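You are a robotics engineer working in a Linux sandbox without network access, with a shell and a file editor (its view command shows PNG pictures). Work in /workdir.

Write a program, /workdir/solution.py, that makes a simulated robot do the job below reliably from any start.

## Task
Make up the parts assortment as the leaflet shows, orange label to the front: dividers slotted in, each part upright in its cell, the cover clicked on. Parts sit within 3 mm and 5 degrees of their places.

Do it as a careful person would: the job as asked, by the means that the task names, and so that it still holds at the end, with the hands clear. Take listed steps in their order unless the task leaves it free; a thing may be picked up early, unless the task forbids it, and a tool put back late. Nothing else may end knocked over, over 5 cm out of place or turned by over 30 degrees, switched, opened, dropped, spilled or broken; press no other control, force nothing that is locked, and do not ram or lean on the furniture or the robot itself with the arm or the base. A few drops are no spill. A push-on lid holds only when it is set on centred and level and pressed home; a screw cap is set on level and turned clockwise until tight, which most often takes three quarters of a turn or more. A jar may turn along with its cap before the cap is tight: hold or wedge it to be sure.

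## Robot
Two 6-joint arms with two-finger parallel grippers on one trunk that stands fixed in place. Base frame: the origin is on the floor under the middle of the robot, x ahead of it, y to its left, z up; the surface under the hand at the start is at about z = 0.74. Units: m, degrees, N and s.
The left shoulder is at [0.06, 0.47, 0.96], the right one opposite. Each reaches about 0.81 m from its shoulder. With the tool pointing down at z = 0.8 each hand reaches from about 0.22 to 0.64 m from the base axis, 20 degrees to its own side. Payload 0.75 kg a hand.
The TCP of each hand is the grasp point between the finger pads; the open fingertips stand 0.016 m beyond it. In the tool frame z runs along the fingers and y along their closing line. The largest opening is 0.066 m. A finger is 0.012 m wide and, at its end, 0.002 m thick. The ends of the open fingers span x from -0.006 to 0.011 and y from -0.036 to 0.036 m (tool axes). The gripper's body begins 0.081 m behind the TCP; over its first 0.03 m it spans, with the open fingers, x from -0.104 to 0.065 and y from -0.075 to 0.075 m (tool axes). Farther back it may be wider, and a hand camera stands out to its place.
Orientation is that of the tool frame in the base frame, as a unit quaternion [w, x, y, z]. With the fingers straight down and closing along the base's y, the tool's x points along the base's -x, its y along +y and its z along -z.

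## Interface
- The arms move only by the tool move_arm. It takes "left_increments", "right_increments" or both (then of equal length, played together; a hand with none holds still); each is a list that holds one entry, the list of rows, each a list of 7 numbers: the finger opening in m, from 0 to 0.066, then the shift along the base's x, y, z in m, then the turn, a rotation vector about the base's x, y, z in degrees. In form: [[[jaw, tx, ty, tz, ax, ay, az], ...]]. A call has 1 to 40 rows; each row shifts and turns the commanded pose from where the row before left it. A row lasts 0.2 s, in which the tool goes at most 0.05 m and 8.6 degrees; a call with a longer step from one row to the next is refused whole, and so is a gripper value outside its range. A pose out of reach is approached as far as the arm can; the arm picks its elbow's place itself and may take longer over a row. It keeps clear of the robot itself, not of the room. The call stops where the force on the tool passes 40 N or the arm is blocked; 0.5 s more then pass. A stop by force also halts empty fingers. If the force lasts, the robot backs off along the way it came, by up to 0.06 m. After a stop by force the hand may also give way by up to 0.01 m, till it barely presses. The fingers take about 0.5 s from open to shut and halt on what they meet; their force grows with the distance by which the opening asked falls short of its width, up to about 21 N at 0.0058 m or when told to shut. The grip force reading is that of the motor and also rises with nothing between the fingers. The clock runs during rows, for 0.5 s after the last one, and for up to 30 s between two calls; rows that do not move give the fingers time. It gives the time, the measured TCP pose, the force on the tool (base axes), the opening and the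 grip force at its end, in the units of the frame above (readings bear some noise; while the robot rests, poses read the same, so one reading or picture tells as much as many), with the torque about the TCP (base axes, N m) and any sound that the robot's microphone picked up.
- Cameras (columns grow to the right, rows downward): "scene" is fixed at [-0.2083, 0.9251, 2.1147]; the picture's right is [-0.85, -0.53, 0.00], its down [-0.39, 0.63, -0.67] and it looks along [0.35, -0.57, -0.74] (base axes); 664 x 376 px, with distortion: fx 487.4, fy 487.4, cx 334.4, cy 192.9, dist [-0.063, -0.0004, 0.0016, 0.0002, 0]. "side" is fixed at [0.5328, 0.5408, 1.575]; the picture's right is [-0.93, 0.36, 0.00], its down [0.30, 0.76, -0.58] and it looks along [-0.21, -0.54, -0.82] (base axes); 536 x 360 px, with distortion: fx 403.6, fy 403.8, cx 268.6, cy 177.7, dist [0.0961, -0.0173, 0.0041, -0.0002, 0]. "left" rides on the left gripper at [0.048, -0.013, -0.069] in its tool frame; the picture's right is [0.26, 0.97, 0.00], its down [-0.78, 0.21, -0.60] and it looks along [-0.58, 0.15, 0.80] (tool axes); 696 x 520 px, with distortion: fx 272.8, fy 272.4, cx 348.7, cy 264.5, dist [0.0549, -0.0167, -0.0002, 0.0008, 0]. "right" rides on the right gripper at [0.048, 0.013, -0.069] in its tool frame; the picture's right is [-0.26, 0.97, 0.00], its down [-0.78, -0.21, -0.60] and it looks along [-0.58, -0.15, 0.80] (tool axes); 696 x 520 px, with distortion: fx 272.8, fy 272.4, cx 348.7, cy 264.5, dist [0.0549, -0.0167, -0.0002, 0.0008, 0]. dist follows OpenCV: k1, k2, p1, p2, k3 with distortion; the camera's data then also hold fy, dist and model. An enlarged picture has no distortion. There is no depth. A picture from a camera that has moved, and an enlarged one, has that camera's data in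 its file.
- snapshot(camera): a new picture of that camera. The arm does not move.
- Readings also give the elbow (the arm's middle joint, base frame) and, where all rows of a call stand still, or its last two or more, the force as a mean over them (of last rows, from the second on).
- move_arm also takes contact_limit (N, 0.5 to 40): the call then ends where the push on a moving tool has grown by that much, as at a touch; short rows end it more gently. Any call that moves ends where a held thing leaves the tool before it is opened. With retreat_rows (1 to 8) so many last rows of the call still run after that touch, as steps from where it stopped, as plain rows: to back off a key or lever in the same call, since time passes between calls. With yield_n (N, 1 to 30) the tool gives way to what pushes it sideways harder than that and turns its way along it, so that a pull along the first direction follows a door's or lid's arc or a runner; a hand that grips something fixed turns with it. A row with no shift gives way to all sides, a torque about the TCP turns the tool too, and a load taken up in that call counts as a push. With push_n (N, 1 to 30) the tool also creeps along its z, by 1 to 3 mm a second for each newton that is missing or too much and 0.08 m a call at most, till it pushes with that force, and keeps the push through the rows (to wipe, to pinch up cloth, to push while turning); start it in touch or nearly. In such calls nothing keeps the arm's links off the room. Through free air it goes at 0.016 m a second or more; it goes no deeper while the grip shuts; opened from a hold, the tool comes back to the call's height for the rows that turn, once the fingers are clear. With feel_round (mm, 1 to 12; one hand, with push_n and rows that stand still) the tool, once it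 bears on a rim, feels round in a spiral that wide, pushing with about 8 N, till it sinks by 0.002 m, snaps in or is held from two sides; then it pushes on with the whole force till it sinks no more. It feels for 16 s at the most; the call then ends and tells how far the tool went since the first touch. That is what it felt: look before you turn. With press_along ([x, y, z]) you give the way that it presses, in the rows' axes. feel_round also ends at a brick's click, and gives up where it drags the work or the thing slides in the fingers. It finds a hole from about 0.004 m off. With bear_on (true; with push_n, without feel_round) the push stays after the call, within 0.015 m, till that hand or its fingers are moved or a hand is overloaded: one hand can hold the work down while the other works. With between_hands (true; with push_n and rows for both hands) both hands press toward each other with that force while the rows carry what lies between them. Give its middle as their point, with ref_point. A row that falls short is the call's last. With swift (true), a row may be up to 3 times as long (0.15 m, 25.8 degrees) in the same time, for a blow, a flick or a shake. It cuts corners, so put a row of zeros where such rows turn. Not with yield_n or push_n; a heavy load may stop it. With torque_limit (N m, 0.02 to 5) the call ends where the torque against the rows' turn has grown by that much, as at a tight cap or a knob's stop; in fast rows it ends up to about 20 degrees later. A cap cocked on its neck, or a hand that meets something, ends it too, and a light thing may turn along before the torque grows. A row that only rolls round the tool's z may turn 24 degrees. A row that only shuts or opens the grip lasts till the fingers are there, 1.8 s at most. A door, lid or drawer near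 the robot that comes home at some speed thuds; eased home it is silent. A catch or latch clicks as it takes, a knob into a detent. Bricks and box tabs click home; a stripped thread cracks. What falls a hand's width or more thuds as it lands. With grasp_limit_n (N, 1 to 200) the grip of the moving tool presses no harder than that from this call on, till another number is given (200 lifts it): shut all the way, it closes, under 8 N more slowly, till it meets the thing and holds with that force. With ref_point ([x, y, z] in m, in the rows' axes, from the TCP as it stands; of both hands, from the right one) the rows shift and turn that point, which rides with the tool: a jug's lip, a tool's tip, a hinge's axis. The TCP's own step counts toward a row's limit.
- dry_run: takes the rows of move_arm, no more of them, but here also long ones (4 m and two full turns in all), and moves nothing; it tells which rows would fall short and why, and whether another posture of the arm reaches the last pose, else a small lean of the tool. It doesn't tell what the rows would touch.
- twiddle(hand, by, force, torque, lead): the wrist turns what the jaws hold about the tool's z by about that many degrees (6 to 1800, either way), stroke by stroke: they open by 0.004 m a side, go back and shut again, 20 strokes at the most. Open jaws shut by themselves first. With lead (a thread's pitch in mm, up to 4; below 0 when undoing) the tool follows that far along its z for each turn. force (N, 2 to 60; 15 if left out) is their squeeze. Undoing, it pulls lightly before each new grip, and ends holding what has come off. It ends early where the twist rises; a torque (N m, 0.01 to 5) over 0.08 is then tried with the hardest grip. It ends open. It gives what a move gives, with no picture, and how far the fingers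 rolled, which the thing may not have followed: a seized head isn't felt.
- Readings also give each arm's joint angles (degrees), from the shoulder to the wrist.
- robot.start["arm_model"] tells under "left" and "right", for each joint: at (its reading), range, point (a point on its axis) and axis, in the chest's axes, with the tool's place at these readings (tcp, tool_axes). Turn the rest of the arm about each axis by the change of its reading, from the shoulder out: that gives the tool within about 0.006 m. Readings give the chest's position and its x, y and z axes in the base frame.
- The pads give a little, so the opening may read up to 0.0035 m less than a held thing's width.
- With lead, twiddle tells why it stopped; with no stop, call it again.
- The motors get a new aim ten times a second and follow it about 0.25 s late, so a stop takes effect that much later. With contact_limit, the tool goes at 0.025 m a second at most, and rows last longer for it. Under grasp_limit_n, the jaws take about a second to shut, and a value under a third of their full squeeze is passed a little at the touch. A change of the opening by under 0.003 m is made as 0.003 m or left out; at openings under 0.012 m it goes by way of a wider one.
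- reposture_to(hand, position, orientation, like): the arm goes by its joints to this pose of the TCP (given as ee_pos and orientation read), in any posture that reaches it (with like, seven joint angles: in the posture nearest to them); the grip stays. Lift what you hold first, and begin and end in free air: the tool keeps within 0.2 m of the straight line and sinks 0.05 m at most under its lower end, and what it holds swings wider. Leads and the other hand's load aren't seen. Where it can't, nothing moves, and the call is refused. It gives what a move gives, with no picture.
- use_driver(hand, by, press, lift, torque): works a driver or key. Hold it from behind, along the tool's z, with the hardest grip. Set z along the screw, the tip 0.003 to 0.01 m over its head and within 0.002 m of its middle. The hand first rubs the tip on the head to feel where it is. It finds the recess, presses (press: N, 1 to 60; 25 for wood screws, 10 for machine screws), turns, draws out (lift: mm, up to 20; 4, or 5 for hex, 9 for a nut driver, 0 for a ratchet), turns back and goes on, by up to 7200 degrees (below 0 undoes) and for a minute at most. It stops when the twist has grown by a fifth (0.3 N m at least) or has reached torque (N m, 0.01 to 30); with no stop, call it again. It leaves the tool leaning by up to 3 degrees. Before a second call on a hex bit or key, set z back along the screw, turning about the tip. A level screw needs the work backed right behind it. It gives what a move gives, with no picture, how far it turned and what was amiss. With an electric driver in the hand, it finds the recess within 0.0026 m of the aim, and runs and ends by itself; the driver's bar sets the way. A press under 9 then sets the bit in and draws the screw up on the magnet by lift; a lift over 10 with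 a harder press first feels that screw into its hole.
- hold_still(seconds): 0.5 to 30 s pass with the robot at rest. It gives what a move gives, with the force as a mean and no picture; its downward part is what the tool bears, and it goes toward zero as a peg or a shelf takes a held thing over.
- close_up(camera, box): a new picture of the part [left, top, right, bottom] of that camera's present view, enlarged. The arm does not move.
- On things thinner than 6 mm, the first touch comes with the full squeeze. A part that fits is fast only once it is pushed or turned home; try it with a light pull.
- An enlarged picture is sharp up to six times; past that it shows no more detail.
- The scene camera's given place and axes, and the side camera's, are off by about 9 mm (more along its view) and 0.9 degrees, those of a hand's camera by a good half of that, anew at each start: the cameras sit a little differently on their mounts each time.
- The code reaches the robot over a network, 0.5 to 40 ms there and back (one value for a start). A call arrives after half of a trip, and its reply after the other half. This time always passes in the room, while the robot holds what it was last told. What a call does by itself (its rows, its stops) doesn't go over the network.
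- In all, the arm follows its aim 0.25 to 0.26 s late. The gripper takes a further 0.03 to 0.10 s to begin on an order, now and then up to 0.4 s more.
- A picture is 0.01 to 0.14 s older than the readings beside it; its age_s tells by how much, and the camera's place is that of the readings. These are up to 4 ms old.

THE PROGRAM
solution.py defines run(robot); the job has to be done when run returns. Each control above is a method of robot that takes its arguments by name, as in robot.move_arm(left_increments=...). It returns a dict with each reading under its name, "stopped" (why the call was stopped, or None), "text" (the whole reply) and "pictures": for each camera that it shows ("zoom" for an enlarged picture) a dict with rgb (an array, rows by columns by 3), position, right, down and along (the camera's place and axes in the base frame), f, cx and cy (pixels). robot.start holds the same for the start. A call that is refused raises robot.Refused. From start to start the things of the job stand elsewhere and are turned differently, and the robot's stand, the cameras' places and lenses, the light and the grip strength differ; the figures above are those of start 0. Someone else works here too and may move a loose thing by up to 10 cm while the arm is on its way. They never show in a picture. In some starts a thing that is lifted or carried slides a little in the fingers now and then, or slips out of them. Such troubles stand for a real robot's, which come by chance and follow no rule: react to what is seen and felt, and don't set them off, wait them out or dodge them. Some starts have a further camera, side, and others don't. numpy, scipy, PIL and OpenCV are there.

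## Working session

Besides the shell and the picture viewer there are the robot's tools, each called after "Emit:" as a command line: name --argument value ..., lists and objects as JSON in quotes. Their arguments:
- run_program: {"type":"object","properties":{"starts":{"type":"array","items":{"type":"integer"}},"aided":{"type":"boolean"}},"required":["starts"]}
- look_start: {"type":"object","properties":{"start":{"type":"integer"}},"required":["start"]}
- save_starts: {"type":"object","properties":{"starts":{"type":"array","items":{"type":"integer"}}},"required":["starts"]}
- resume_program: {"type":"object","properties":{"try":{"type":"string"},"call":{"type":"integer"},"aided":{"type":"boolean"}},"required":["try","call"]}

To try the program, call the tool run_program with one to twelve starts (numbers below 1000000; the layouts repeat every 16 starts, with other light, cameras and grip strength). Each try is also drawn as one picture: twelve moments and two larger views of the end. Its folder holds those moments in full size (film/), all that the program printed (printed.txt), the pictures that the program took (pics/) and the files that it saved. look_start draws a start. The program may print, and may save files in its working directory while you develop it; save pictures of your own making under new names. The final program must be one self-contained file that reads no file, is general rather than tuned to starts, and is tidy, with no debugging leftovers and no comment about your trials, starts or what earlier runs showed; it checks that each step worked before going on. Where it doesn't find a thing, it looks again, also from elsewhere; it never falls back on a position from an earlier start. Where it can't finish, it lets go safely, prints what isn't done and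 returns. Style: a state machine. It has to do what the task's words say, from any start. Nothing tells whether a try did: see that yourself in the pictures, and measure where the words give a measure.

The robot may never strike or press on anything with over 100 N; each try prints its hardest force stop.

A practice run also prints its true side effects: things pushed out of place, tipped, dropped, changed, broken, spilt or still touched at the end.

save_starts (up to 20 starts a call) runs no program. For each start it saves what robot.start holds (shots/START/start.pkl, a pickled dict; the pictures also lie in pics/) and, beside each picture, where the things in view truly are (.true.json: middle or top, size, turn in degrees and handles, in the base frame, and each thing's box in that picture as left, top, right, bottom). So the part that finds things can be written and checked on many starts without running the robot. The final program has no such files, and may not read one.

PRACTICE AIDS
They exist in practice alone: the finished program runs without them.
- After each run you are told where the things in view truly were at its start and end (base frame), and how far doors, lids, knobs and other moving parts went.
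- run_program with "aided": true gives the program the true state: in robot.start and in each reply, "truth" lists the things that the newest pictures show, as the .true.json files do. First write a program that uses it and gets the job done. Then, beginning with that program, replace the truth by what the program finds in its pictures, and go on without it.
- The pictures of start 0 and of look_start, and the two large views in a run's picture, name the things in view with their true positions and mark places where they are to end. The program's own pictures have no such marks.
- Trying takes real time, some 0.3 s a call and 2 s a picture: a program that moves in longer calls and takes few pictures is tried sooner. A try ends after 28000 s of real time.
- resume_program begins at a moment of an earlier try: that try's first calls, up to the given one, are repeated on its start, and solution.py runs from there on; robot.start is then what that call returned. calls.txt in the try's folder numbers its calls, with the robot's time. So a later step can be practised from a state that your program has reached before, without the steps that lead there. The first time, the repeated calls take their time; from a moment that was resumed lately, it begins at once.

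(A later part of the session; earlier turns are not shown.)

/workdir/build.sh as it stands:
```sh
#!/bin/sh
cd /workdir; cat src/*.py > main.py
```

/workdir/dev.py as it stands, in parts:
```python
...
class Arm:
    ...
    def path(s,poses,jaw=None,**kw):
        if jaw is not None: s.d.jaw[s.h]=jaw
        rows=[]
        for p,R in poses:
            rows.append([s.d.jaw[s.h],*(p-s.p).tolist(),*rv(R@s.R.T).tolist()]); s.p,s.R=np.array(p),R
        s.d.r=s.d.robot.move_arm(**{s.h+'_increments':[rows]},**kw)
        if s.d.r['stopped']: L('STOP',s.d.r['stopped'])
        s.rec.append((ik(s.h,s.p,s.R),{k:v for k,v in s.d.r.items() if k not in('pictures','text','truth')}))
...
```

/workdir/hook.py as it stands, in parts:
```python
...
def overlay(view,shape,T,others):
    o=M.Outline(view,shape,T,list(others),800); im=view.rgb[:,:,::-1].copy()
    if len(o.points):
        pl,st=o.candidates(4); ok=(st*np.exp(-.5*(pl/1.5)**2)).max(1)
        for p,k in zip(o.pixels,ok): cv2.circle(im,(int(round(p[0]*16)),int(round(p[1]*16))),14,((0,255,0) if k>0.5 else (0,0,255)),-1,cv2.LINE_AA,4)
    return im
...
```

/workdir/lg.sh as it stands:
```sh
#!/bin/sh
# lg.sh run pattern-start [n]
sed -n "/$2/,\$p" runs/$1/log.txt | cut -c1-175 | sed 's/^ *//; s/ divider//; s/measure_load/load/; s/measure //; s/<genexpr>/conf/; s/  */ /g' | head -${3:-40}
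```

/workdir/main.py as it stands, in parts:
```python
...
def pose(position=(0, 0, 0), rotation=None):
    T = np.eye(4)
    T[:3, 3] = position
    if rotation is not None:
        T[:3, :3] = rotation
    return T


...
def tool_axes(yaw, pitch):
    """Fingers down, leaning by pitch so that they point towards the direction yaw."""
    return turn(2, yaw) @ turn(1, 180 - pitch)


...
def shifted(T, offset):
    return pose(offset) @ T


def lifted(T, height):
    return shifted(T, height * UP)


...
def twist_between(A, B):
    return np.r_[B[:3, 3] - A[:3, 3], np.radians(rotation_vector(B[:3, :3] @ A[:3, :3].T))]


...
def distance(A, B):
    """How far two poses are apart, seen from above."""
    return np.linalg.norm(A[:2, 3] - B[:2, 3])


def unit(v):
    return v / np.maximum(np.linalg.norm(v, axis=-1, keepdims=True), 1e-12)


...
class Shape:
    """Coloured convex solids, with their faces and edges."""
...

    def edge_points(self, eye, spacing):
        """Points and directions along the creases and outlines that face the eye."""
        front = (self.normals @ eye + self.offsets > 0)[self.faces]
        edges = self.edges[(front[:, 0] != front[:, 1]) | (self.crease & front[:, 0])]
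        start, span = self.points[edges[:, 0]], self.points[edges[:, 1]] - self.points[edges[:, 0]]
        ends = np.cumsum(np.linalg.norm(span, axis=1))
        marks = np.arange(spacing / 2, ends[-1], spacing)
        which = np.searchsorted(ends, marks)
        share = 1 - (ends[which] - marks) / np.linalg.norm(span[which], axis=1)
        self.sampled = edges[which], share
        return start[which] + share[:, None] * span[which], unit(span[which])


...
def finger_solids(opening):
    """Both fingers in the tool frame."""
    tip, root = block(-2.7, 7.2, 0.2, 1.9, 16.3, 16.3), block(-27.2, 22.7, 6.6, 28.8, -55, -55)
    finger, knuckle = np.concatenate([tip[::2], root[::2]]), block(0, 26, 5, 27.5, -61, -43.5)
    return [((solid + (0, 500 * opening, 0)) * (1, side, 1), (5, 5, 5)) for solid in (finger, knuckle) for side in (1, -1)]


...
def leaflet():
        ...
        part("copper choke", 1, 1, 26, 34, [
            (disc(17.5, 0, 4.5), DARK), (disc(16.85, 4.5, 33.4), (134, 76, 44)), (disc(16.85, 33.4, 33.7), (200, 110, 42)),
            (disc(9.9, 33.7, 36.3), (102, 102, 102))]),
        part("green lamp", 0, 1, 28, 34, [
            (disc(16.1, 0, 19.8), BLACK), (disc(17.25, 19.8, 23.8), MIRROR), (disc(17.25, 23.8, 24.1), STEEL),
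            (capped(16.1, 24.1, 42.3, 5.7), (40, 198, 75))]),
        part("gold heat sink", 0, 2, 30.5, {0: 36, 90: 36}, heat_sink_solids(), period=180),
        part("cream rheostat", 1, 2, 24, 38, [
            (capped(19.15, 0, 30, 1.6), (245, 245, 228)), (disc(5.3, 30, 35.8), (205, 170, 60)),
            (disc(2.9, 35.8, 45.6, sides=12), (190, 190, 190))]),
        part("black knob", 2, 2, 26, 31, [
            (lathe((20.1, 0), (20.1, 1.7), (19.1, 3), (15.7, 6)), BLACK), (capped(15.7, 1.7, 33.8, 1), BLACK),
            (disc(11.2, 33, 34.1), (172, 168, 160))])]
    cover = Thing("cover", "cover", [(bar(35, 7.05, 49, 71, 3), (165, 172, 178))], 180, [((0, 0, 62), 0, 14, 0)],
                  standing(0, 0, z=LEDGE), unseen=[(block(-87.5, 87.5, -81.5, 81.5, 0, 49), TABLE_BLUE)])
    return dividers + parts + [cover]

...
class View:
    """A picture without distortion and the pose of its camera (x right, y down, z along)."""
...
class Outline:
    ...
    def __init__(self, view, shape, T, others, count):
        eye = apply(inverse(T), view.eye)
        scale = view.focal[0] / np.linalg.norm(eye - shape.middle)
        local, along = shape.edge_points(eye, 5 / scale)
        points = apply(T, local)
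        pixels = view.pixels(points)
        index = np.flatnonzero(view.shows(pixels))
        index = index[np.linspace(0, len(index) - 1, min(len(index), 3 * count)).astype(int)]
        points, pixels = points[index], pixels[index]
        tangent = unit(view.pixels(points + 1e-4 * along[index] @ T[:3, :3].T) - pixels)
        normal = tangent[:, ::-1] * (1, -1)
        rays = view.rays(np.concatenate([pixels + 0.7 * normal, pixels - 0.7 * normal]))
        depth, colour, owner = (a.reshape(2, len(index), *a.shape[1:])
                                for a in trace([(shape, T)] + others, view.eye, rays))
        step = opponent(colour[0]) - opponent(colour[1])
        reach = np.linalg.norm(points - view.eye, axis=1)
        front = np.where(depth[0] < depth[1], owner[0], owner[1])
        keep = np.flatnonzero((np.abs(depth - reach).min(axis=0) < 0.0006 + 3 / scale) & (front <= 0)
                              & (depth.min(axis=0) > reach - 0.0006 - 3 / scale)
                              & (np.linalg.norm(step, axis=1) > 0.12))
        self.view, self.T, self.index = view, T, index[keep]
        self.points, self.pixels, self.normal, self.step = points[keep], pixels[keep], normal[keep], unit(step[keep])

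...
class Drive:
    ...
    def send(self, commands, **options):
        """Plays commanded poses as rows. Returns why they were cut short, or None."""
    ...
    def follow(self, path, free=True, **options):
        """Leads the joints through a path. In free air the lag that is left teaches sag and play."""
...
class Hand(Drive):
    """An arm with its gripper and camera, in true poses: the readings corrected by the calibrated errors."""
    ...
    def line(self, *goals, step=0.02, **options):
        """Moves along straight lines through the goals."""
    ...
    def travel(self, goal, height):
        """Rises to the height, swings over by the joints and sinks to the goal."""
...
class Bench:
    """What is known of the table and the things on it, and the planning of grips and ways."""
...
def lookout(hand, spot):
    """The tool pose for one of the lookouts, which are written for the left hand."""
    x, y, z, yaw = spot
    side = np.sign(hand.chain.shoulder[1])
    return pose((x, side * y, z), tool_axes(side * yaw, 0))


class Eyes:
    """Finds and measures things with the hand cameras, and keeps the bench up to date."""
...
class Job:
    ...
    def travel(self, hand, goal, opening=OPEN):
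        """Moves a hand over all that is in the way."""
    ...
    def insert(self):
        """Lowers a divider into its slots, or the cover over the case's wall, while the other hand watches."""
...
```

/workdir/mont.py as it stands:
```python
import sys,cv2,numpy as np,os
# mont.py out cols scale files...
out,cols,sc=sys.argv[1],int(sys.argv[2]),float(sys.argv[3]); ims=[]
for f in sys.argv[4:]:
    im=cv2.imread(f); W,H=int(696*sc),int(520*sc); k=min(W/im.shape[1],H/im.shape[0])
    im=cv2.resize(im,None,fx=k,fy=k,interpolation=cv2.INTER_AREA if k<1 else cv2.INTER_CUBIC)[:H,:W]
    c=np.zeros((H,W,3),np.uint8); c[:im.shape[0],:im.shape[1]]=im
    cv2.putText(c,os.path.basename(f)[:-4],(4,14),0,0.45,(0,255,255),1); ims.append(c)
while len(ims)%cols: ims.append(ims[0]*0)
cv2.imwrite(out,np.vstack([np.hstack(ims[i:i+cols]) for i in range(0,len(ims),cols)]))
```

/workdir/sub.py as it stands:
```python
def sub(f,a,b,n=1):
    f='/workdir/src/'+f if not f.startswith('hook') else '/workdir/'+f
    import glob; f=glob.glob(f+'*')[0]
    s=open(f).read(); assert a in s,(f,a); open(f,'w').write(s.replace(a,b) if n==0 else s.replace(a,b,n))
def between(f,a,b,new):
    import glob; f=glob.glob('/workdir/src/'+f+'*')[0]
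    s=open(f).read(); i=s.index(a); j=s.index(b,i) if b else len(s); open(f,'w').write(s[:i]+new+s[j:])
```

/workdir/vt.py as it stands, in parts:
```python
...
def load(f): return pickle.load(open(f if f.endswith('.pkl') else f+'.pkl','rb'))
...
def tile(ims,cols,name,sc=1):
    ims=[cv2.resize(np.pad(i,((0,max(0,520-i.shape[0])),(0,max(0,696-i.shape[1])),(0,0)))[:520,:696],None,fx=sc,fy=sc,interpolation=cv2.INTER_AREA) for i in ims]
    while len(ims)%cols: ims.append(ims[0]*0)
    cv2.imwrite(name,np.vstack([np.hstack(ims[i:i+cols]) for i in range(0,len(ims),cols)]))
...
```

```bash
cd /workdir; for s in 2 9 3 8; do echo == $s; grep -E 'PICK.*divider|  over|VERDICT' runs/021_start$s/log.txt | sed 's/  */ /g' | cut -c1-130; done
```

```text
== 2
PICK 100 t144 white divider right pitch 0 cost 2.5 (262.9 -296.1 4.3 y-95.0 t0.1) -> (360.5 -3.4 3.9 y-90.8 t0.1)
 over 21.6 miss [ 1.1 2.44 15.13 4.61 -0.66 -0.39]
 over 10.4 miss [-0.65 -0.15 10.28 0.08 -0.38 0.05]
PICK 135 t189 white divider right pitch 0 cost 1.9 (296.2 -300.0 6.3 y-95.1 t0.3) -> (309.8 -1.8 4.0 y-90.9 t0.2)
 over 12.3 miss [-0.51 -0.8 12.02 0.2 -0.09 -0.08]
PICK 163 t230 orange divider right pitch 0 cost 1.8 (329.2 -302.8 6.0 y-95.3 t0.4) -> (335.9 -30.1 4.2 y179.2 t0.3)
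 over 18.8 miss [ 0.59 0.45 17.36 0.21 -1.13 0.36]
 over 18.8 miss [ 2.65 1.25 18.31 0.3 -0.38 0.75]
 over 11.4 miss [ 0.16 -0.91 11.34 -0.2 0.06 -0.09]
PICK 212 t294 orange divider right pitch 0 cost 2.4 (361.6 -305.5 6.2 y-95.7 t0.0) -> (337.8 27.0 4.1 y179.2 t0.1)
 over 19.2 miss [ 1.6 1.22 18.51 -0.31 -0.55 0.61]
 over 14.3 miss [ 0.06 -0.94 13.53 -0.2 -0.56 -0.05]
VERDICT FAIL 16 case [0.342, 0.003, 0.752] -90.0 long:1.1/0/0/t0 long:0.5/0/0/t0 short:0.5/0/0/t0 short:1.1/0/0/t0 silver:2.0/0/0/
== 9
PICK 134 t188 white divider right pitch 14 cost 2.9 (323.3 -355.2 5.9 y-63.5 t0.2) -> (366.4 1.4 3.8 y-90.1 t0.2)
 over 21.4 miss [ 2.2 3.88 18.46 2.1 -0.55 0.31]
 over 21.9 miss [ 2.19 3.04 19.98 1.32 -0.81 -0.59]
 over 21.8 miss [ 2.14 3.73 20. 1.3 -0.4 -0.03]
 over 21.6 miss [ 1.71 2.32 19.57 1.47 -0.48 -0.54]
 over 12.7 miss [-0.49 0.41 12.68 0.03 -0.01 0.13]
PICK 201 t274 white divider right pitch 0 cost 2.2 (352.1 -339.9 6.1 y-63.3 t0.4) -> (314.5 -1.4 4.0 y-90.9 t0.3)
 over 20.8 miss [-0.05 -0.37 15.04 -4.08 -0.12 0.28]
 over 21.9 miss [ 0.74 4.86 19.04 2.02 -0.08 -0.23]
 over 21.5 miss [ 1.53 3.09 17.42 2.92 -0.42 -0.26]
 over 21.6 miss [ 2.36 2.22 21.07 0.37 -0.73 0.19]
 over 15.0 miss [ 0.54 0.94 14.75 0.2 -0.32 0.09]
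PICK 285 t375 orange divider right pitch 1 cost 2.0 (381.8 -325.2 5.6 y-63.4 t0.7) -> (340.2 -31.6 3.9 y179.4 t0.4)
 over 13.8 miss [-0.32 -0.47 13.45 -0.05 -0.28 -0.04]
PICK 315 t409 orange divider right pitch 0 cost 2.4 (411.8 -310.3 6.0 y-63.5 t0.2) -> (340.3 22.0 3.7 y179.3 t0.1)
 over 12.7 miss [ 0.23 0.59 12.51 -0.13 -0.18 -0.13]
VERDICT FAIL 16 case [0.338, 0.002, 0.752] -90.0 long:0.5/0/0/t0 long:0.5/0/0/t0 short:0.5/0/0/t0 short:0.5/0/0/t0 silver:1.4/1/0/
== 3
PICK 87 t132 white divider right pitch 0 cost 2.5 (286.5 -279.9 4.4 y-76.0 t0.1) -> (366.6 -2.0 4.6 y-91.0 t0.2)
 over 21.1 miss [ 1.86 3.45 16.15 3.52 -0.33 -0.02]
 over 21.0 miss [ 1.9 2.59 16.94 2.89 -0.44 0.24]
 over 21.2 miss [ 2.09 4.18 16.37 3.38 -0.8 0.57]
 over 20.7 miss [ 0.24 2.09 16.11 3.25 -0.27 0.13]
 over 10.3 miss [ 0.15 -0.46 10.1 -0.1 0.23 0.09]
PICK 154 t213 white divider right pitch 1 cost 1.9 (316.3 -272.0 4.1 y-76.0 t0.5) -> (314.3 -6.0 4.8 y-92.2 t0.2)
 over 12.9 miss [-0.5 -0.65 12.26 0.41 -0.27 0.02]
PICK 185 t260 orange divider right pitch 0 cost 1.9 (347.3 -264.6 3.8 y-76.4 t0.5) -> (338.8 -34.9 4.6 y177.9 t0.3)
 over 19.0 miss [ 1.26 0.72 16.53 -0.19 -1.86 0.53]
 over 20.9 miss [ 1.67 1.74 19.93 0.37 0.7 0.07]
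 over 21.0 miss [ 1.64 2.22 20.05 0.47 0.7 0.03]
 over 18.9 miss [ 0.88 0.3 16.71 -0.01 -1.68 0.35]
 over 20.9 miss [-0.77 1.85 19.47 0.81 1.09 0.04]
 over 21.1 miss [ 1.26 3.54 20.05 0.66 0.77 0.03]
 over 21.0 miss [ 0.95 3.47 19.97 0.73 0.73 0.3 ]
 over 21.0 miss [ 0.84 2.23 19.93 0.59 0.75 0.19]
 over 19.5 miss [ 3.07 3.78 19.16 0.87 0.2 -0.1 ]
 over 21.0 miss [ 1.16 2.95 20.05 0.56 0.71 0.04]
 over 18.8 miss [ 2.81 0.96 18.18 0.36 -0.49 0.55]
 over 20.8 miss [ 1.37 2.59 19.8 0.52 0.76 -0.05]
 over 18.8 miss [ 1.27 0.3 14.06 -0.09 -3.63 0.53]
 over 19.0 miss [ 2.57 0.39 15.38 -0.09 -2.76 0.41]
 over 20.8 miss [ 1.38 1.97 19.91 0.71 0.65 0.33]
 over 21.0 miss [ 0.91 2.94 20.07 0.57 0.69 0.14]
 over 21.0 miss [ 1.62 3.04 20.05 0.74 0.72 0.29]
 over 19.2 miss [ 0.89 0.43 15.42 -0.07 -2.89 0.31]
 over 14.4 miss [ 0.4 -0.86 13.94 -0.23 -0.34 -0.13]
PICK 422 t544 orange divider right pitch 0 cost 2.1 (383.9 -255.4 4.5 y-76.1 t0.5) -> (334.6 17.0 4.5 y178.5 t0.1)
 over 18.3 miss [ 0.97 0.31 14.84 0.04 -2.66 -0.01]
 over 19.5 miss [ 2.07 1.82 18.67 0.63 -0.61 1.09]
 over 21.4 miss [ 0.34 1.9 20.37 0.59 0.76 -0.11]
 over 21.4 miss [ 0.43 1.6 20.44 0.33 0.73 -0.24]
 over 21.5 miss [ 0.05 3.32 20.53 0.76 0.72 0.31]
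 over 19.8 miss [-0.32 1.61 19.66 0.05 0.08 0.53]
 over 20.5 miss [ 2.19 4.02 20.1 0.72 0.24 -0.1 ]
 over 21.6 miss [ 0.83 2.92 20.61 0.8 0.72 -0.05]
 over 21.8 miss [ 1.03 2.74 20.69 0.28 0.82 0.08]
 over 21.5 miss [-0.78 3.31 20.01 0.47 1.09 -0.31]
 over 14.0 miss [ 1.1 -0.57 13.42 0.08 -0.42 -0.3 ]
VERDICT FAIL 16 case [0.338, -0.004, 0.752] -91.0 long:0.7/0/0/t0 long:0.7/0/0/t0 short:0.7/0/0/t0 short:0.7/0/0/t0 silver:0.9/0/0
== 8
PICK 106 t147 white divider right pitch 0 cost 2.2 (312.6 -248.5 4.8 y-60.1 t0.2) -> (373.6 0.3 4.3 y-91.3 t0.1)
 over 14.2 miss [ 0.05 -0.49 13.71 0.34 -0.14 0.09]
PICK 140 t183 white divider right pitch 0 cost 1.8 (339.4 -231.8 4.6 y-59.8 t0.4) -> (321.7 0.9 4.1 y-91.3 t0.2)
 over 13.6 miss [-0.22 0.51 13.44 0.11 -0.19 -0.01]
PICK 169 t220 orange divider right pitch 0 cost 1.9 (368.0 -215.8 4.3 y-59.9 t0.3) -> (346.5 -26.2 4.0 y178.6 t0.1)
 over 12.5 miss [ 0.03 -0.36 12.36 -0.85 -0.11 0.02]
PICK 197 t258 orange divider right pitch 14 cost 2.7 (394.5 -201.2 4.7 y-60.5 t0.5) -> (348.6 28.1 4.0 y178.5 t0.3)
 over 13.8 miss [-0.62 -0.58 13.54 -0.25 -0.2 -0.13]
VERDICT FAIL 16 case [0.347, 0.002, 0.752] -92.0 long:0.5/0/0/t0 long:1.0/0/0/t0 short:0.5/0/0/t0 short:1.1/0/0/t0 silver:1.2/0/0/
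```

```bash
cd /workdir
cat > ex1.py <<'E'
import sys; sys.path.insert(0,'/workdir')
import main as M, numpy as np
np.set_printoptions(precision=2,suppress=True,linewidth=200)
f=open('log.txt','a')
def L(*a): print(*a,file=f,flush=True)
def run(robot):
    hs=[M.Hand(robot,s) for s in('left','right')]; h=hs[1]
    hs[0].travel(M.lookout(hs[0],M.HOME),0.95)
    G=M.pose((0.34,0.0,0.86),M.tool_axes(0,0))
    h.jaw=0; h.travel(G,0.9)
    rng=np.random.default_rng(0)
    for k in range(6): h.line(M.shifted(G,rng.normal(0,0.01,3)))
    L('sag',h.sag,'play',h.play)
    def step(d,**kw):
        j=h.joints; T=h.tool; h.follow([j+d],**kw); L('  want',d,'got',h.joints-j,'xyz',M.twist_between(T,h.tool)[:3]*1e3)
    L('A shoulder only')
    for k in range(6):
        h.line(M.shifted(G,rng.normal(0,0.003,3)))
        step(np.array([0,0.7,0,0,0,0]),free=False)
        step(np.array([0,0.4,0,0,0,0]),free=False)
    L('B wrist only')
    for k in range(5):
        h.line(M.shifted(G,rng.normal(0,0.003,3)))
        for i in range(3): step(np.r_[0,0,0,rng.choice([-1,1],3)*rng.uniform(.2,.7,3)])
    L('C idle')
    for k in range(4):
        j=h.joints; h.send([h.command]); L('  ',h.joints-j)
    L('D slow line')
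    for k in range(6):
        h.line(M.shifted(G,rng.normal(0,0.003,3))); T=h.tool; j=h.joints
        h.line(M.lifted(T,-0.004),step=0.0015,free=False); L('  ',h.joints-j,M.twist_between(T,h.tool)[:3]*1e3)
    L('sag',h.sag,'play',h.play)
E
cp solution.py sol_hook.py; echo "import sys; sys.path.insert(0,'/workdir')
from ex1 import run" > solution.py; cat sol_hook.py
```

```text
import sys; sys.path.insert(0,'/workdir')
from hook import run
```

Emit:
run_program --starts '[3]'

```text
start 3: the program ran to its end; ended at 78 s after 64 calls; force stops 0; side effects: none; picture: runs/022_start3/film.png
truly, at the start (base frame, m): grey assortment case middle [0.421, -0.034, 0.752], turned -95.0 degrees; long white divider middle [0.29, -0.276, 0.754], turned -76.0 degrees; long white divider middle [0.322, -0.268, 0.754], turned -76.0 degrees; short orange divider middle [0.354, -0.26, 0.754], turned -76.0 degrees; short orange divider middle [0.386, -0.252, 0.754], turned -76.0 degrees; silver capacitor middle [0.381, 0.392, 0.763], turned 3.0 degrees; red wire spool middle [0.578, -0.032, 0.758], turned -172.0 degrees; yellow transformer middle [0.488, 0.132, 0.759], turned 91.0 degrees; green pilot lamp middle [0.328, 0.25, 0.761], turned 145.0 degrees; copper choke middle [0.513, 0.205, 0.758], turned 143.0 degrees; pink capacitor middle [0.596, 0.298, 0.761], turned 21.0 degrees; gold heat sink middle [0.243, 0.169, 0.757], turned -65.0 degrees; cream rheostat middle [0.349, 0.131, 0.763], turned -31.0 degrees; fluted black knob middle [0.588, 0.101, 0.757], turned -110.0 degrees; clear cover middle [0.531, -0.252, 0.775], turned -96.0 degrees; divider stand middle [0.338, -0.264, 0.745], turned -76.0 degrees
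truly, at the end (base frame, m): grey assortment case middle [0.421, -0.034, 0.752], turned -95.0 degrees; long white divider middle [0.29, -0.276, 0.754], turned -76.0 degrees; long white divider middle [0.322, -0.268, 0.754], turned -76.0 degrees; short orange divider middle [0.354, -0.26, 0.754], turned -76.0 degrees; short orange divider middle [0.386, -0.252, 0.754], turned -76.0 degrees; silver capacitor middle [0.381, 0.392, 0.763], turned 3.0 degrees; red wire spool middle [0.578, -0.032, 0.758], turned -172.0 degrees; yellow transformer middle [0.488, 0.132, 0.759], turned 91.0 degrees; green pilot lamp middle [0.328, 0.25, 0.761], turned 145.0 degrees; copper choke middle [0.513, 0.205, 0.758], turned 143.0 degrees; pink capacitor middle [0.596, 0.298, 0.761], turned 21.0 degrees; gold heat sink middle [0.243, 0.169, 0.757], turned -65.0 degrees; cream rheostat middle [0.349, 0.131, 0.763], turned -31.0 degrees; fluted black knob middle [0.588, 0.101, 0.757], turned -110.0 degrees; clear cover middle [0.531, -0.252, 0.775], turned -96.0 degrees; divider stand middle [0.338, -0.264, 0.745], turned -76.0 degrees
```

```bash
cd /workdir; cat runs/022_start3/log.txt | sed 's/  */ /g'
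```

```text
sag [ 0.01 -1.45 -0.39 0.1 -0.17 0.05] play [0.22 0.76 0.34 0.2 0.2 0.2 ]
A shoulder only
 want [0. 0.7 0. 0. 0. 0. ] got [ 0.05 0.29 0.19 -0.06 -0.37 0.06] xyz [-0.3 0.1 -3.7]
 want [0. 0.4 0. 0. 0. 0. ] got [-0.01 0.11 0.11 0.04 -0.06 -0.02] xyz [-0.3 -0.4 -1.6]
 want [0. 0.7 0. 0. 0. 0. ] got [-0.02 0.52 -0.02 0.08 -0.18 -0.03] xyz [-0.2 -0.1 -4.8]
 want [0. 0.4 0. 0. 0. 0. ] got [ 0.03 0.11 0.09 -0.04 -0.36 0.04] xyz [ 0.2 0.6 -1.5]
 want [0. 0.7 0. 0. 0. 0. ] got [-0.01 0.53 0.01 0.02 -0.12 -0.01] xyz [-0.3 -0.5 -5.1]
 want [0. 0.4 0. 0. 0. 0. ] got [ 0. 0.3 0.2 0.02 -0.09 -0. ] xyz [-0.7 -1. -3.9]
 want [0. 0.7 0. 0. 0. 0. ] got [-0.03 0.61 -0.06 0.08 -0.24 0.07] xyz [ 0. -0. -5.5]
 want [0. 0.4 0. 0. 0. 0. ] got [0.01 0.47 0.1 0. 0.11 0.01] xyz [-1. -1.4 -4.9]
 want [0. 0.7 0. 0. 0. 0. ] got [ 0. 0.61 0.01 0.07 -0.04 -0.01] xyz [-0.7 -0.7 -5.8]
 want [0. 0.4 0. 0. 0. 0. ] got [ 0.03 0.53 -0.02 -0.05 0.26 0.04] xyz [-1. -1.5 -4.9]
 want [0. 0.7 0. 0. 0. 0. ] got [ 0. 0.57 0.15 0.04 -0.56 -0.01] xyz [ 0. 0.3 -6.2]
 want [0. 0.4 0. 0. 0. 0. ] got [ 0. 0.31 0.06 -0.14 0.08 -0.08] xyz [-0.2 -1.2 -3.3]
B wrist only
 want [ 0. 0. 0. 0.36 -0.5 0.37] got [ 0.03 -0.08 0.12 0.26 -0.69 0.31] xyz [0. 2.3 0.2]
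 want [ 0. 0. 0. 0.65 0.31 -0.51] got [ 0.01 0. -0.02 0.65 0.53 -0.25] xyz [-2.9 -0.3 0.1]
 want [ 0. 0. 0. -0.59 -0.32 -0.64] got [ 0.02 0.06 -0.52 -0.65 -0.04 -0.63] xyz [3. 1.1 2.1]
 want [ 0. 0. 0. 0.6 0.32 -0.23] got [-0.03 -0.1 0.09 1.09 0.25 -0.28] xyz [-3.5 0.8 0.5]
 want [ 0. 0. 0. 0.25 -0.49 0.35] got [-0.01 0.05 -0.07 0.27 -0.63 0.15] xyz [ 0.6 2.5 -0.1]
 want [ 0. 0. 0. -0.3 0.67 0.38] got [-0.01 -0.03 0.03 -0.47 0.52 0.45] xyz [ 0.4 -2.5 0.1]
 want [ 0. 0. 0. -0.45 -0.41 -0.51] got [-0.01 0.03 -0.1 -0.64 -0.69 -0.55] xyz [3.4 1.3 0.3]
 want [ 0. 0. 0. 0.67 -0.43 0.58] got [ 0. -0.04 0.11 0.94 -0.73 0.57] xyz [-1.7 3.4 -0.2]
 want [ 0. 0. 0. -0.59 -0.41 -0.57] got [ 0.05 0.01 -0.03 -0.77 -0.29 -0.45] xyz [ 2.4 -0.1 0.1]
 want [ 0. 0. 0. 0.66 -0.68 0.21] got [-0.02 -0.11 0.33 0.75 -1.25 0.04] xyz [-0.5 3.8 -0.6]
 want [ 0. 0. 0. -0.68 0.27 -0.69] got [ 0.04 0.04 -0.04 -0.92 0.41 -0.44] xyz [ 1.7 -2.5 -0.2]
 want [ 0. 0. 0. 0.61 -0.44 0.32] got [-0.05 0.04 -0.07 1.02 -0.31 0.06] xyz [-1.9 2.7 -0. ]
 want [ 0. 0. 0. -0.67 0.22 0.57] got [ 0.01 0.01 -0.03 -0.72 -0.13 0.52] xyz [ 2.3 -0.7 0.1]
 want [ 0. 0. 0. -0.21 -0.56 0.21] got [ 0.01 -0.03 -0.13 -0.29 -0.93 0.42] xyz [2.8 2.9 1. ]
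 want [ 0. 0. 0. -0.66 0.23 -0.62] got [-0. 0.05 -0.1 -0.8 0.25 -0.4 ] xyz [ 2.1 -1.8 0.1]
C idle
 [ 0.02 -0.02 0.06 -0.06 0.06 -0.08]
 [0. 0. 0. 0. 0. 0.]
 [ 0. -0.03 0.07 -0. -0.05 0.01]
 [0. 0. 0. 0. 0. 0.]
D slow line
 [ 0. 0.08 0.79 0.02 -1.12 0.11] [ 0. 0.2 -4.8]
 [-0.01 -0. 0.83 -0.04 -0.98 0.23] [ 0. -0.5 -4.2]
 [ 0.01 0.03 0.53 0.04 -0.4 -0. ] [-0.8 -0.9 -3. ]
 [ 0.06 0.15 0.26 -0.19 -0.79 0.11] [ 0.7 1. -2.8]
 [-0.02 0.29 0.19 0. -0.48 -0.14] [ 0.3 0.1 -3.7]
 [ 0.02 0.33 -0.01 -0.3 -0.49 -0.02] [ 1.3 0.6 -3.1]
sag [ 0.03 -1.26 -0.69 -0.07 -0.06 0.04] play [0.22 0.82 0.3 0.2 0.2 0.2 ]
```

```bash
cd /workdir; cp sol_hook.py solution.py; grep -A14 'PICK.*cream' runs/021_start2/log.txt | cut -c1-130 | sed 's/  */ /g' | head -24; ls runs/021_start{2,9,3,8}/dbg/*cream*.jpg
```

```text
PICK 441 t568 cream rheostat left pitch 7 cost 3.2 (255.0 295.2 1.5 y-1.0 t0.3) -> (286.9 0.5 3.9 y44.5 t0.3)
 fit 443 measure cream rheostat e0.78 c0.85 v1.00 n158 OK (254.5 296.2 1.3 y-1.0 t0.2) d [-0.52 0.97 1.29 0.16 0.04 0. ]
 fit 445 measure cream rheostat e0.81 c0.67 v1.00 n175 OK (254.4 296.2 1.1 y-1.0 t0.2) d [-0.12 0.07 1.12 0.19 0.1 0. ]
 settle 449 True [-2.9 1.4 -0.4|-0.1] [-1.0 1.1 -2.0|-0.2] [0.3 -1.9 1.3|0.2] [-1.6 1.7 -0.7|-0.3] [1.4 -0.2 0.3|0.4]
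 jaw 450 0.0 -> 36.3 moved [0.35 1.05 0. ]
 settle 451 True [0.0 0.0 35.0|0.0] [0.8 -1.1 -1.1|-0.2]
 fit 452 measure_load cream rheostat e0.57 c0.48 v1.00 n159 OK (253.9 300.1 37.0 y-0.8 t0.8) d [ 0.12 1.3 -0.24 0.2 -0.2 0
 fit 452 measure_load cream rheostat e0.57 c0.48 v1.00 n159 OK (253.9 300.1 37.0 y0.1 t0.8) d [ 0.11 1.31 -0.25 0.22 -0.16 0.
 carry 452 t579
 fit 454 measure_load cream rheostat e0.66 c0.31 v1.00 n162 OK (282.1 4.0 45.5 y44.1 t0.8) d [ 0.67 -0.5 -0.28 -0.54 0.33 -0.1
 fit 454 measure_load cream rheostat e0.65 c0.31 v1.00 n165 OK (282.1 4.0 45.5 y42.8 t0.7) d [ 0.69 -0.47 -0.24 -0.57 0.32 -1.4
 fit 455 measure case e0.82 c0.27 v0.15 n400 OK (336.9 1.4 0.5 y-90.4 t0.3) d [-1. 1.28 0.5 0.19 -0.28 0.12]
 lower 455 t584
 settle 457 True [3.3 -2.3 -4.0|0.5] [-2.2 -0.5 2.9|-0.4] [1.8 0.3 1.6|0.1]
 fit 459 measure case e0.78 c0.26 v0.11 n386 OK (336.8 1.0 0.5 y-90.3 t0.4) d [-0.11 -0.36 0.5 0.25 -0.31 0.11]
runs/021_start2/dbg/065_cream.jpg
runs/021_start2/dbg/443_cream.jpg
runs/021_start2/dbg/445_cream.jpg
runs/021_start2/dbg/452_cream.jpg
runs/021_start2/dbg/454_cream.jpg
runs/021_start2/dbg/460_cream.jpg
runs/021_start2/dbg/462_cream.jpg
runs/021_start2/dbg/464_cream.jpg
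runs/021_start3/dbg/038_cream.jpg
runs/021_start3/dbg/775_cream.jpg
runs/021_start3/dbg/777_cream.jpg
runs/021_start3/dbg/780_cream.jpg
runs/021_start3/dbg/782_cream.jpg
runs/021_start8/dbg/062_cream.jpg
runs/021_start8/dbg/439_cream.jpg
runs/021_start8/dbg/441_cream.jpg
runs/021_start8/dbg/447_cream.jpg
runs/021_start8/dbg/449_cream.jpg
runs/021_start9/dbg/037_cream.jpg
runs/021_start9/dbg/606_cream.jpg
runs/021_start9/dbg/608_cream.jpg
runs/021_start9/dbg/612_cream.jpg
runs/021_start9/dbg/614_cream.jpg
```

```bash
cd /workdir; python3 mont.py my/m.png 3 0.7 runs/021_start2/dbg/{445,454,460}_cream.jpg runs/021_start3/dbg/782_cream.jpg runs/021_start8/dbg/449_cream.jpg runs/021_start9/dbg/614_cream.jpg
```

```text
(no output)
```

View /workdir/my/m.png

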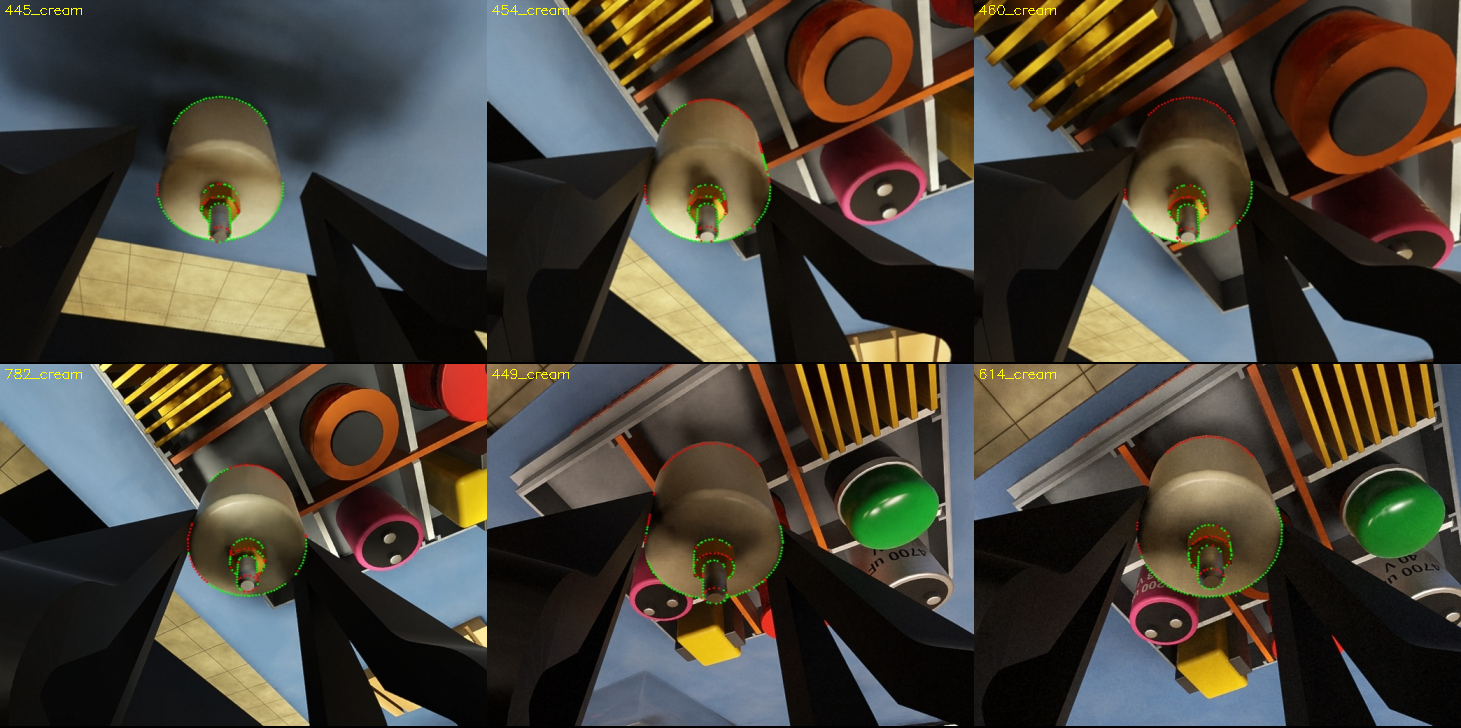

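```bash
cd /workdir; cat vt.py; ls runs/0*/dbg/*.pkl | wc -l;  ls runs/021*/dbg/*.pkl; for s in 3 8; do sh lg.sh 021_start$s 'PICK.*yellow' 16; done
```

```text
from main import *
import pickle,time,glob,sys
np.set_printoptions(precision=3,suppress=True,linewidth=170)
def finger_shape(w): return Shape(finger_solids(w))
def load(f): return pickle.load(open(f if f.endswith('.pkl') else f+'.pkl','rb'))
def spread_of(view,T,cam_deg=3,cam_mm=6,xy_mm=0,yaw=0,tilt=0):
    B=np.zeros((6,12)); lever=T[:3,3]-view.eye
    for k in range(3):
        e=np.eye(3)[k]; B[:,k]=np.r_[np.cross(e,lever),e]*np.radians(cam_deg); B[k,3+k]=cam_mm/1000
    B[0,6]=B[1,7]=xy_mm/1000; B[5,8]=np.radians(yaw); B[3,9]=B[4,10]=np.radians(tilt)
    return B@B.T
def draw(view,shape,T,others=(),img=None,col=None):
    o=Outline(view,shape,T,list(others),1500); im=view.rgb[:,:,::-1].copy() if img is None else img
    if len(o.points)==0: return im
    pl,st=o.candidates(4); ok=(st*np.exp(-.5*(pl/1.5)**2)).max(1)
    for p,k in zip(o.pixels,ok): cv2.circle(im,(int(round(p[0]*16)),int(round(p[1]*16))),12,col or ((0,255,0) if k>0.5 else (0,0,255)),-1,cv2.LINE_AA,4)
    return im
def tile(ims,cols,name,sc=1):
    ims=[cv2.resize(np.pad(i,((0,max(0,520-i.shape[0])),(0,max(0,696-i.shape[1])),(0,0)))[:520,:696],None,fx=sc,fy=sc,interpolation=cv2.INTER_AREA) for i in ims]
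    while len(ims)%cols: ims.append(ims[0]*0)
    cv2.imwrite(name,np.vstack([np.hstack(ims[i:i+cols]) for i in range(0,len(ims),cols)]))
def calibrate(builder,P,free,groups,iters=8,reach0=8,prior=3.0,verbose=True,count=600):
    """groups: list of dict(views,T,spread,others). Jointly refines poses and the parameters in free. view.arg is passed to builder."""
    P=dict(P); P0=dict(P)
    for it in range(iters):
        cache={}
        def get(arg):
            if arg not in cache:
                B=(lambda Q:builder(Q)) if arg is None else (lambda Q:builder(Q,arg)); S=Shape(B(P)); dV=[]
                for k in free:
                    Q=dict(P); Q[k]+=0.01; dV.append((np.concatenate([c for c,_ in B(Q)])/1000-S.points)/0.01)
                cache[arg]=S,np.array(dV)
            return cache[arg]
        n=len(free); H=np.zeros((n+6*len(groups),)*2); b=np.zeros(len(H)); sc=[]
        H[:n,:n]+=np.eye(n)/prior**2; b[:n]+=np.array([P0[k]-P[k] for k in free])/prior**2
        reach=max(4,int(reach0*(1-it/iters*1.3)))
        for gi,g in enumerate(groups):
            sl=np.r_[np.arange(n),n+6*gi+np.arange(6)]; tot=[np.zeros(1)]
            W=np.linalg.inv(g['spread']+1e-12*np.eye(6)); H[np.ix_(sl[n:],sl[n:])]+=W; g.setdefault('T0',g['T']); b[sl[n:]]+=W@twist_between(g['T'],g['T0'])
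            for v in g['views']:
                S,dV=get(getattr(v,'arg',None))
                o=Outline(v,S,g['T'],g.get('others',[])+getattr(v,'others',[]),count)
                if len(o.points)<5: continue
                e,sh=S.sampled; e,sh=e[o.index],sh[o.index]
                Jp=o.jacobian(); dP=(dV[:,e[:,0]]*(1-sh)[:,None]+dV[:,e[:,1]]*sh[:,None])@g['T'][:3,:3].T
                J=np.c_[np.einsum('kij,ij->ik',dP,Jp[:,:3]),Jp]
                r=int(reach*max(1,v.focal[0]/600)); pl,st=o.candidates(r); w=st*np.exp(-.5*(pl/(0.35*r))**2); k=w.argmax(1); i=np.arange(len(k)); w=w[i,k]; d=pl[i,k]
                H[np.ix_(sl,sl)]+=0.2*(J.T*w)@J; b[sl]+=0.2*J.T@(w*d); tot.append(w)
            sc.append(np.concatenate(tot).mean())
        x=np.linalg.solve(H,b)
        for k,dx in zip(free,x): P[k]+=dx
        for gi,g in enumerate(groups): g['T']=moved(g['T'],x[n+6*gi:n+6*gi+6])
    sd=np.sqrt(np.diag(np.linalg.inv(H)))
    if verbose: print(' '.join(f'{k}={P[k]:.2f}({s:.2f})' for k,s in zip(free,sd))); print('scores',np.round(np.percentile(sc,[0,25,50,75,100]),2))
    return P
def views_of(prefix):
    fs=sorted(glob.glob(prefix+'_z*.pkl')); vs=[View(load(f)) for f in fs]
    for v in vs: v.camera=vs[0].camera
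    return vs
def lv(f):
    d=load(f); v=View(d); v.fingers=(finger_shape(d.get('width',0.066)),d['tool']); v.d=d; return v
64
runs/021_start2/dbg/268_yellow.pkl
runs/021_start2/dbg/460_cream.pkl
runs/021_start2/dbg/464_cream.pkl
runs/021_start3/dbg/782_cream.pkl
runs/021_start8/dbg/449_cream.pkl
runs/021_start9/dbg/614_cream.pkl
PICK 587 t749 yellow transformer left pitch 21 cost 3.2 (487.1 127.8 -2.0 y90.8 t0.3) -> (384.6 -65.0 4.4 y88.9 t0.3)
fit 590 yellow transformer e0.83 c0.59 v1.00 n274 OK (486.1 125.9 0.8 y90.8 t0.2) d [-0.99 -1.86 0.82 -0.06 0.23 0.02]
fit 592 yellow transformer e0.83 c0.38 v1.00 n314 OK (485.9 126.2 1.4 y90.8 t0.2) d [-0.23 0.29 1.36 0.22 0.05 0.03]
settle 593 True [3.2 2.1 2.7|0.3] [-1.2 0.7 1.4|0.1]
jaw 594 0.0 -> 35.5 moved [-0.12 0.43 -0.04]
settle 596 True [0.0 0.0 35.0|0.0] [2.3 -2.6 9.1|0.1] [1.2 -0.9 3.6|-0.1]
fit 597 load yellow transformer e0.82 c0.51 v1.00 n306 OK (484.6 127.5 33.0 y90.9 t1.2) d [-0.91 0.24 0.27 0.32 0.38 0.02]
fit 597 load yellow transformer e0.82 c0.51 v1.00 n307 OK (484.6 127.5 33.0 y90.9 t1.2) d [-0.91 0.25 0.28 0.32 0.37 0.04]
carry 597 t767
fit 599 load yellow transformer e0.82 c0.56 v1.00 n303 OK (436.0 298.8 18.4 y90.4 t1.3) d [-0.01 -0.2 -0.23 -0.39 -0.04 -0.04]
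fit 599 load yellow transformer e0.82 c0.56 v1.00 n301 OK (436.0 298.8 18.4 y90.4 t1.3) d [-0.01 -0.2 -0.22 -0.39 -0.03 -0.04]
line 601 None miss [-1.08 -0.39 -3.65 0.06 0.58 0.1 ] F [-8.5, 2.0, 8.8] w 0.0355
jaw 603 49.5 -> 49.3 moved [ 0.73 -0.92 0.64]
fit 605 yellow transformer e0.87 c0.66 v1.00 n270 OK (432.6 299.7 0.9 y89.9 t0.3) d [ 0.65 -0.28 0.89 0.14 0.28 -0.15]
PICK 605 t775 yellow transformer left pitch 21 cost 3.4 (432.6 299.7 0.9 y89.9 t0.3) -> (384.6 -65.0 4.4 y88.9 t0.3)
fit 607 yellow transformer e0.86 c0.67 v1.00 n264 OK (432.7 300.0 1.0 y89.9 t0.4) d [0.04 0.28 0.98 0.16 0.32 0. ]
PICK 226 t297 yellow transformer left pitch 21 cost 3.7 (463.1 395.8 -4.5 y101.3 t0.6) -> (397.1 -56.7 4.3 y88.5 t0.3)
fit 229 yellow transformer e0.88 c0.72 v1.00 n246 OK (463.9 390.4 1.1 y100.9 t0.3) d [ 0.79 -5.4 1.07 -0.24 0.19 -0.44]
fit 231 yellow transformer e0.83 c0.69 v1.00 n255 OK (463.7 390.5 1.6 y100.9 t0.2) d [-0.15 0.1 1.62 -0. 0.25 0.04]
settle 235 True [-0.0 -0.8 1.6|0.5] [2.1 -1.2 1.7|0.5] [-1.3 -1.0 1.1|-0.5] [2.0 0.7 1.1|0.4] [-0.3 -0.3 1.4|-0.4]
jaw 236 0.0 -> 35.5 moved [ 0.9 -0.3 0.31]
settle 238 True [0.0 0.0 35.0|0.0] [0.6 -0.3 6.5|0.3] [2.9 -0.4 2.5|0.1]
fit 239 load yellow transformer e0.86 c0.63 v1.00 n254 OK (461.1 391.4 34.2 y100.8 t1.4) d [-0.4 0.2 0.03 0.25 0.25 -0. ]
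fit 239 load yellow transformer e0.86 c0.63 v1.00 n254 OK (461.1 391.4 34.2 y100.8 t1.4) d [-0.4 0.21 0.04 0.25 0.26 -0. ]
carry 239 t311
fit 241 load yellow transformer e0.75 c0.62 v1.00 n255 OK (450.4 439.1 17.4 y-120.4 t0.9) d [ 0.05 1.9 -0.27 0.25 -0.18 -0.49]
fit 241 load yellow transformer e0.75 c0.62 v1.00 n255 OK (450.4 439.2 17.3 y-120.4 t0.9) d [ 0.04 1.95 -0.31 0.28 -0.16 -0.5 ]
line 243 None miss [-1.09 -0.11 -3.07 0.11 0.47 -0.26] F [2.3, 0.1, 6.9] w 0.0355
jaw 245 49.5 -> 49.3 moved [ 0.1 -0.2 0.11]
fit 247 yellow transformer e0.91 c0.77 v1.00 n217 OK (449.8 439.1 0.3 y-118.8 t0.7) d [ 1.83 -0.94 0.3 -0.54 -0.5 1.21]
PICK 247 t322 yellow transformer left pitch 21 cost 3.6 (449.8 439.1 0.3 y-118.8 t0.7) -> (397.1 -56.7 4.3 y88.5 t0.3)
fit 249 yellow transformer e0.88 c0.77 v1.00 n234 OK (450.0 439.4 0.6 y-118.8 t0.8) d [ 0.15 0.33 0.56 -0.53 -0.56 -0.04]
```

```bash
cd /workdir; cat > e.py <<'E'
from sub import *
between('10','    def edge_points(',None,'''    def edge_points(self, eye, spacing):
        """Points and directions along the creases and outlines that face the eye, and which are on creases."""
        front = (self.normals @ eye + self.offsets > 0)[self.faces]
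        shown = np.flatnonzero((front[:, 0] != front[:, 1]) | (self.crease & front[:, 0]))
        start, end = self.points[self.edges[shown]].transpose(1, 0, 2)
        lengths = np.linalg.norm(end - start, axis=1)
        ends = np.cumsum(lengths)
        marks = np.arange(spacing / 2, ends[-1], spacing)
        which = np.searchsorted(ends, marks)
        along = unit(end - start)[which]
        return end[which] - (ends[which] - marks)[:, None] * along, along, self.crease[shown[which]]
''')
sub('30','local, along = shape.edge_points','local, along, crease = shape.edge_points')
between('30','        keep = np.flatnonzero((np.abs(depth','        self.view, self.T, self.index','''        slack = np.where(crease[index], 0.0006, 0.006) + 3 / scale
        keep = (np.abs(depth - reach).min(axis=0) < slack) & (depth.min(axis=0) > reach - slack) & (front <= 0)
        keep &= np.linalg.norm(step, axis=1) > 0.12
''')
sub('30','self.view, self.T, self.index = view, T, index[keep]','self.view, self.T = view, T')
sub('20','(245, 245, 228)','(235, 226, 195)')
E
cp main.py main_old.py; python3 e.py; sh build.sh
cat > t22.py <<'E'
import sys,pickle,glob,importlib,numpy as np,cv2
import hook
M=importlib.import_module(sys.argv[1]); hook.M=M
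np.set_printoptions(precision=1,suppress=True,linewidth=170)
def refit(f):
    d=pickle.load(open(f,'rb')); v=M.View(d); v.fingers=(M.Shape(M.finger_solids(d['width'])),d['tool'])
    class H: fingers=v.fingers
    b=M.Bench([H]); 
    for t,(n,T,fo,base) in zip(b.things,d['world']): t.T,t.found=T,fo; t.base={'case':b.case,'stand':b.stand,None:None}[base]
    th=min([t for t in b.things if t.name==d['name']],key=lambda t:M.distance(t.T,d['guess']))
    fit=M.Eyes(b).fit(v,th,d['guess'],d['doubt'])
    print(f[5:],d['who'],'e%.2f c%.2f n%d'%(fit.score,fit.colour,fit.points),M.twist_between(d['guess'],fit.T)*hook.K)
    return hook.overlay(v,fit.shape,fit.T,fit.others)
ims=[refit(f) for f in sys.argv[2:]]
import vt; vt.tile(ims,3,'my/m.png',0.7)
E
python3 t22.py main_old runs/021*/dbg/*.pkl; python3 t22.py main runs/021*/dbg/*.pkl
```

```text
021_start2/dbg/268_yellow.pkl measure e0.00 c0.18 n283 [-0.4 -0.8  0.1  0.  -0.  -0. ]
021_start2/dbg/460_cream.pkl measure_load e0.60 c0.19 n166 [-0.1  0.   0.1  0.3 -0.3  0.6]
021_start2/dbg/464_cream.pkl measure_load e0.60 c0.29 n164 [ 1.2  0.3  0.2 -0.5 -0.5  1. ]
021_start3/dbg/782_cream.pkl measure_load e0.62 c0.28 n169 [-0.5 -1.5 -0.1  0.   0.1  0.2]
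021_start8/dbg/449_cream.pkl measure_load e0.63 c0.28 n197 [ 0.6 -0.4 -1.1 -0.2 -0.7 -5.8]
021_start9/dbg/614_cream.pkl measure_load e0.62 c0.28 n199 [ 1.1 -0.3 -0.1 -0.7 -0.9  2.2]
021_start2/dbg/268_yellow.pkl measure e0.00 c0.18 n290 [-0.3 -0.6  0.1  0.  -0.  -0. ]
021_start2/dbg/460_cream.pkl measure_load e0.59 c0.27 n183 [-0.3 -0.5 -0.2 -0.1 -0.2 -0.5]
021_start2/dbg/464_cream.pkl measure_load e0.55 c0.38 n226 [-0.4  1.1  1.2  0.7  1.4 -4.5]
021_start3/dbg/782_cream.pkl measure_load e0.65 c0.35 n220 [-0.1 -1.4  0.   0.1 -0.4 -0.3]
021_start8/dbg/449_cream.pkl measure_load e0.64 c0.41 n246 [ 0.1 -0.2 -0.7 -0.3 -0.5 -1.7]
021_start9/dbg/614_cream.pkl measure_load e0.58 c0.43 n252 [0.1 0.4 0.6 0.3 0.3 0.1]
```

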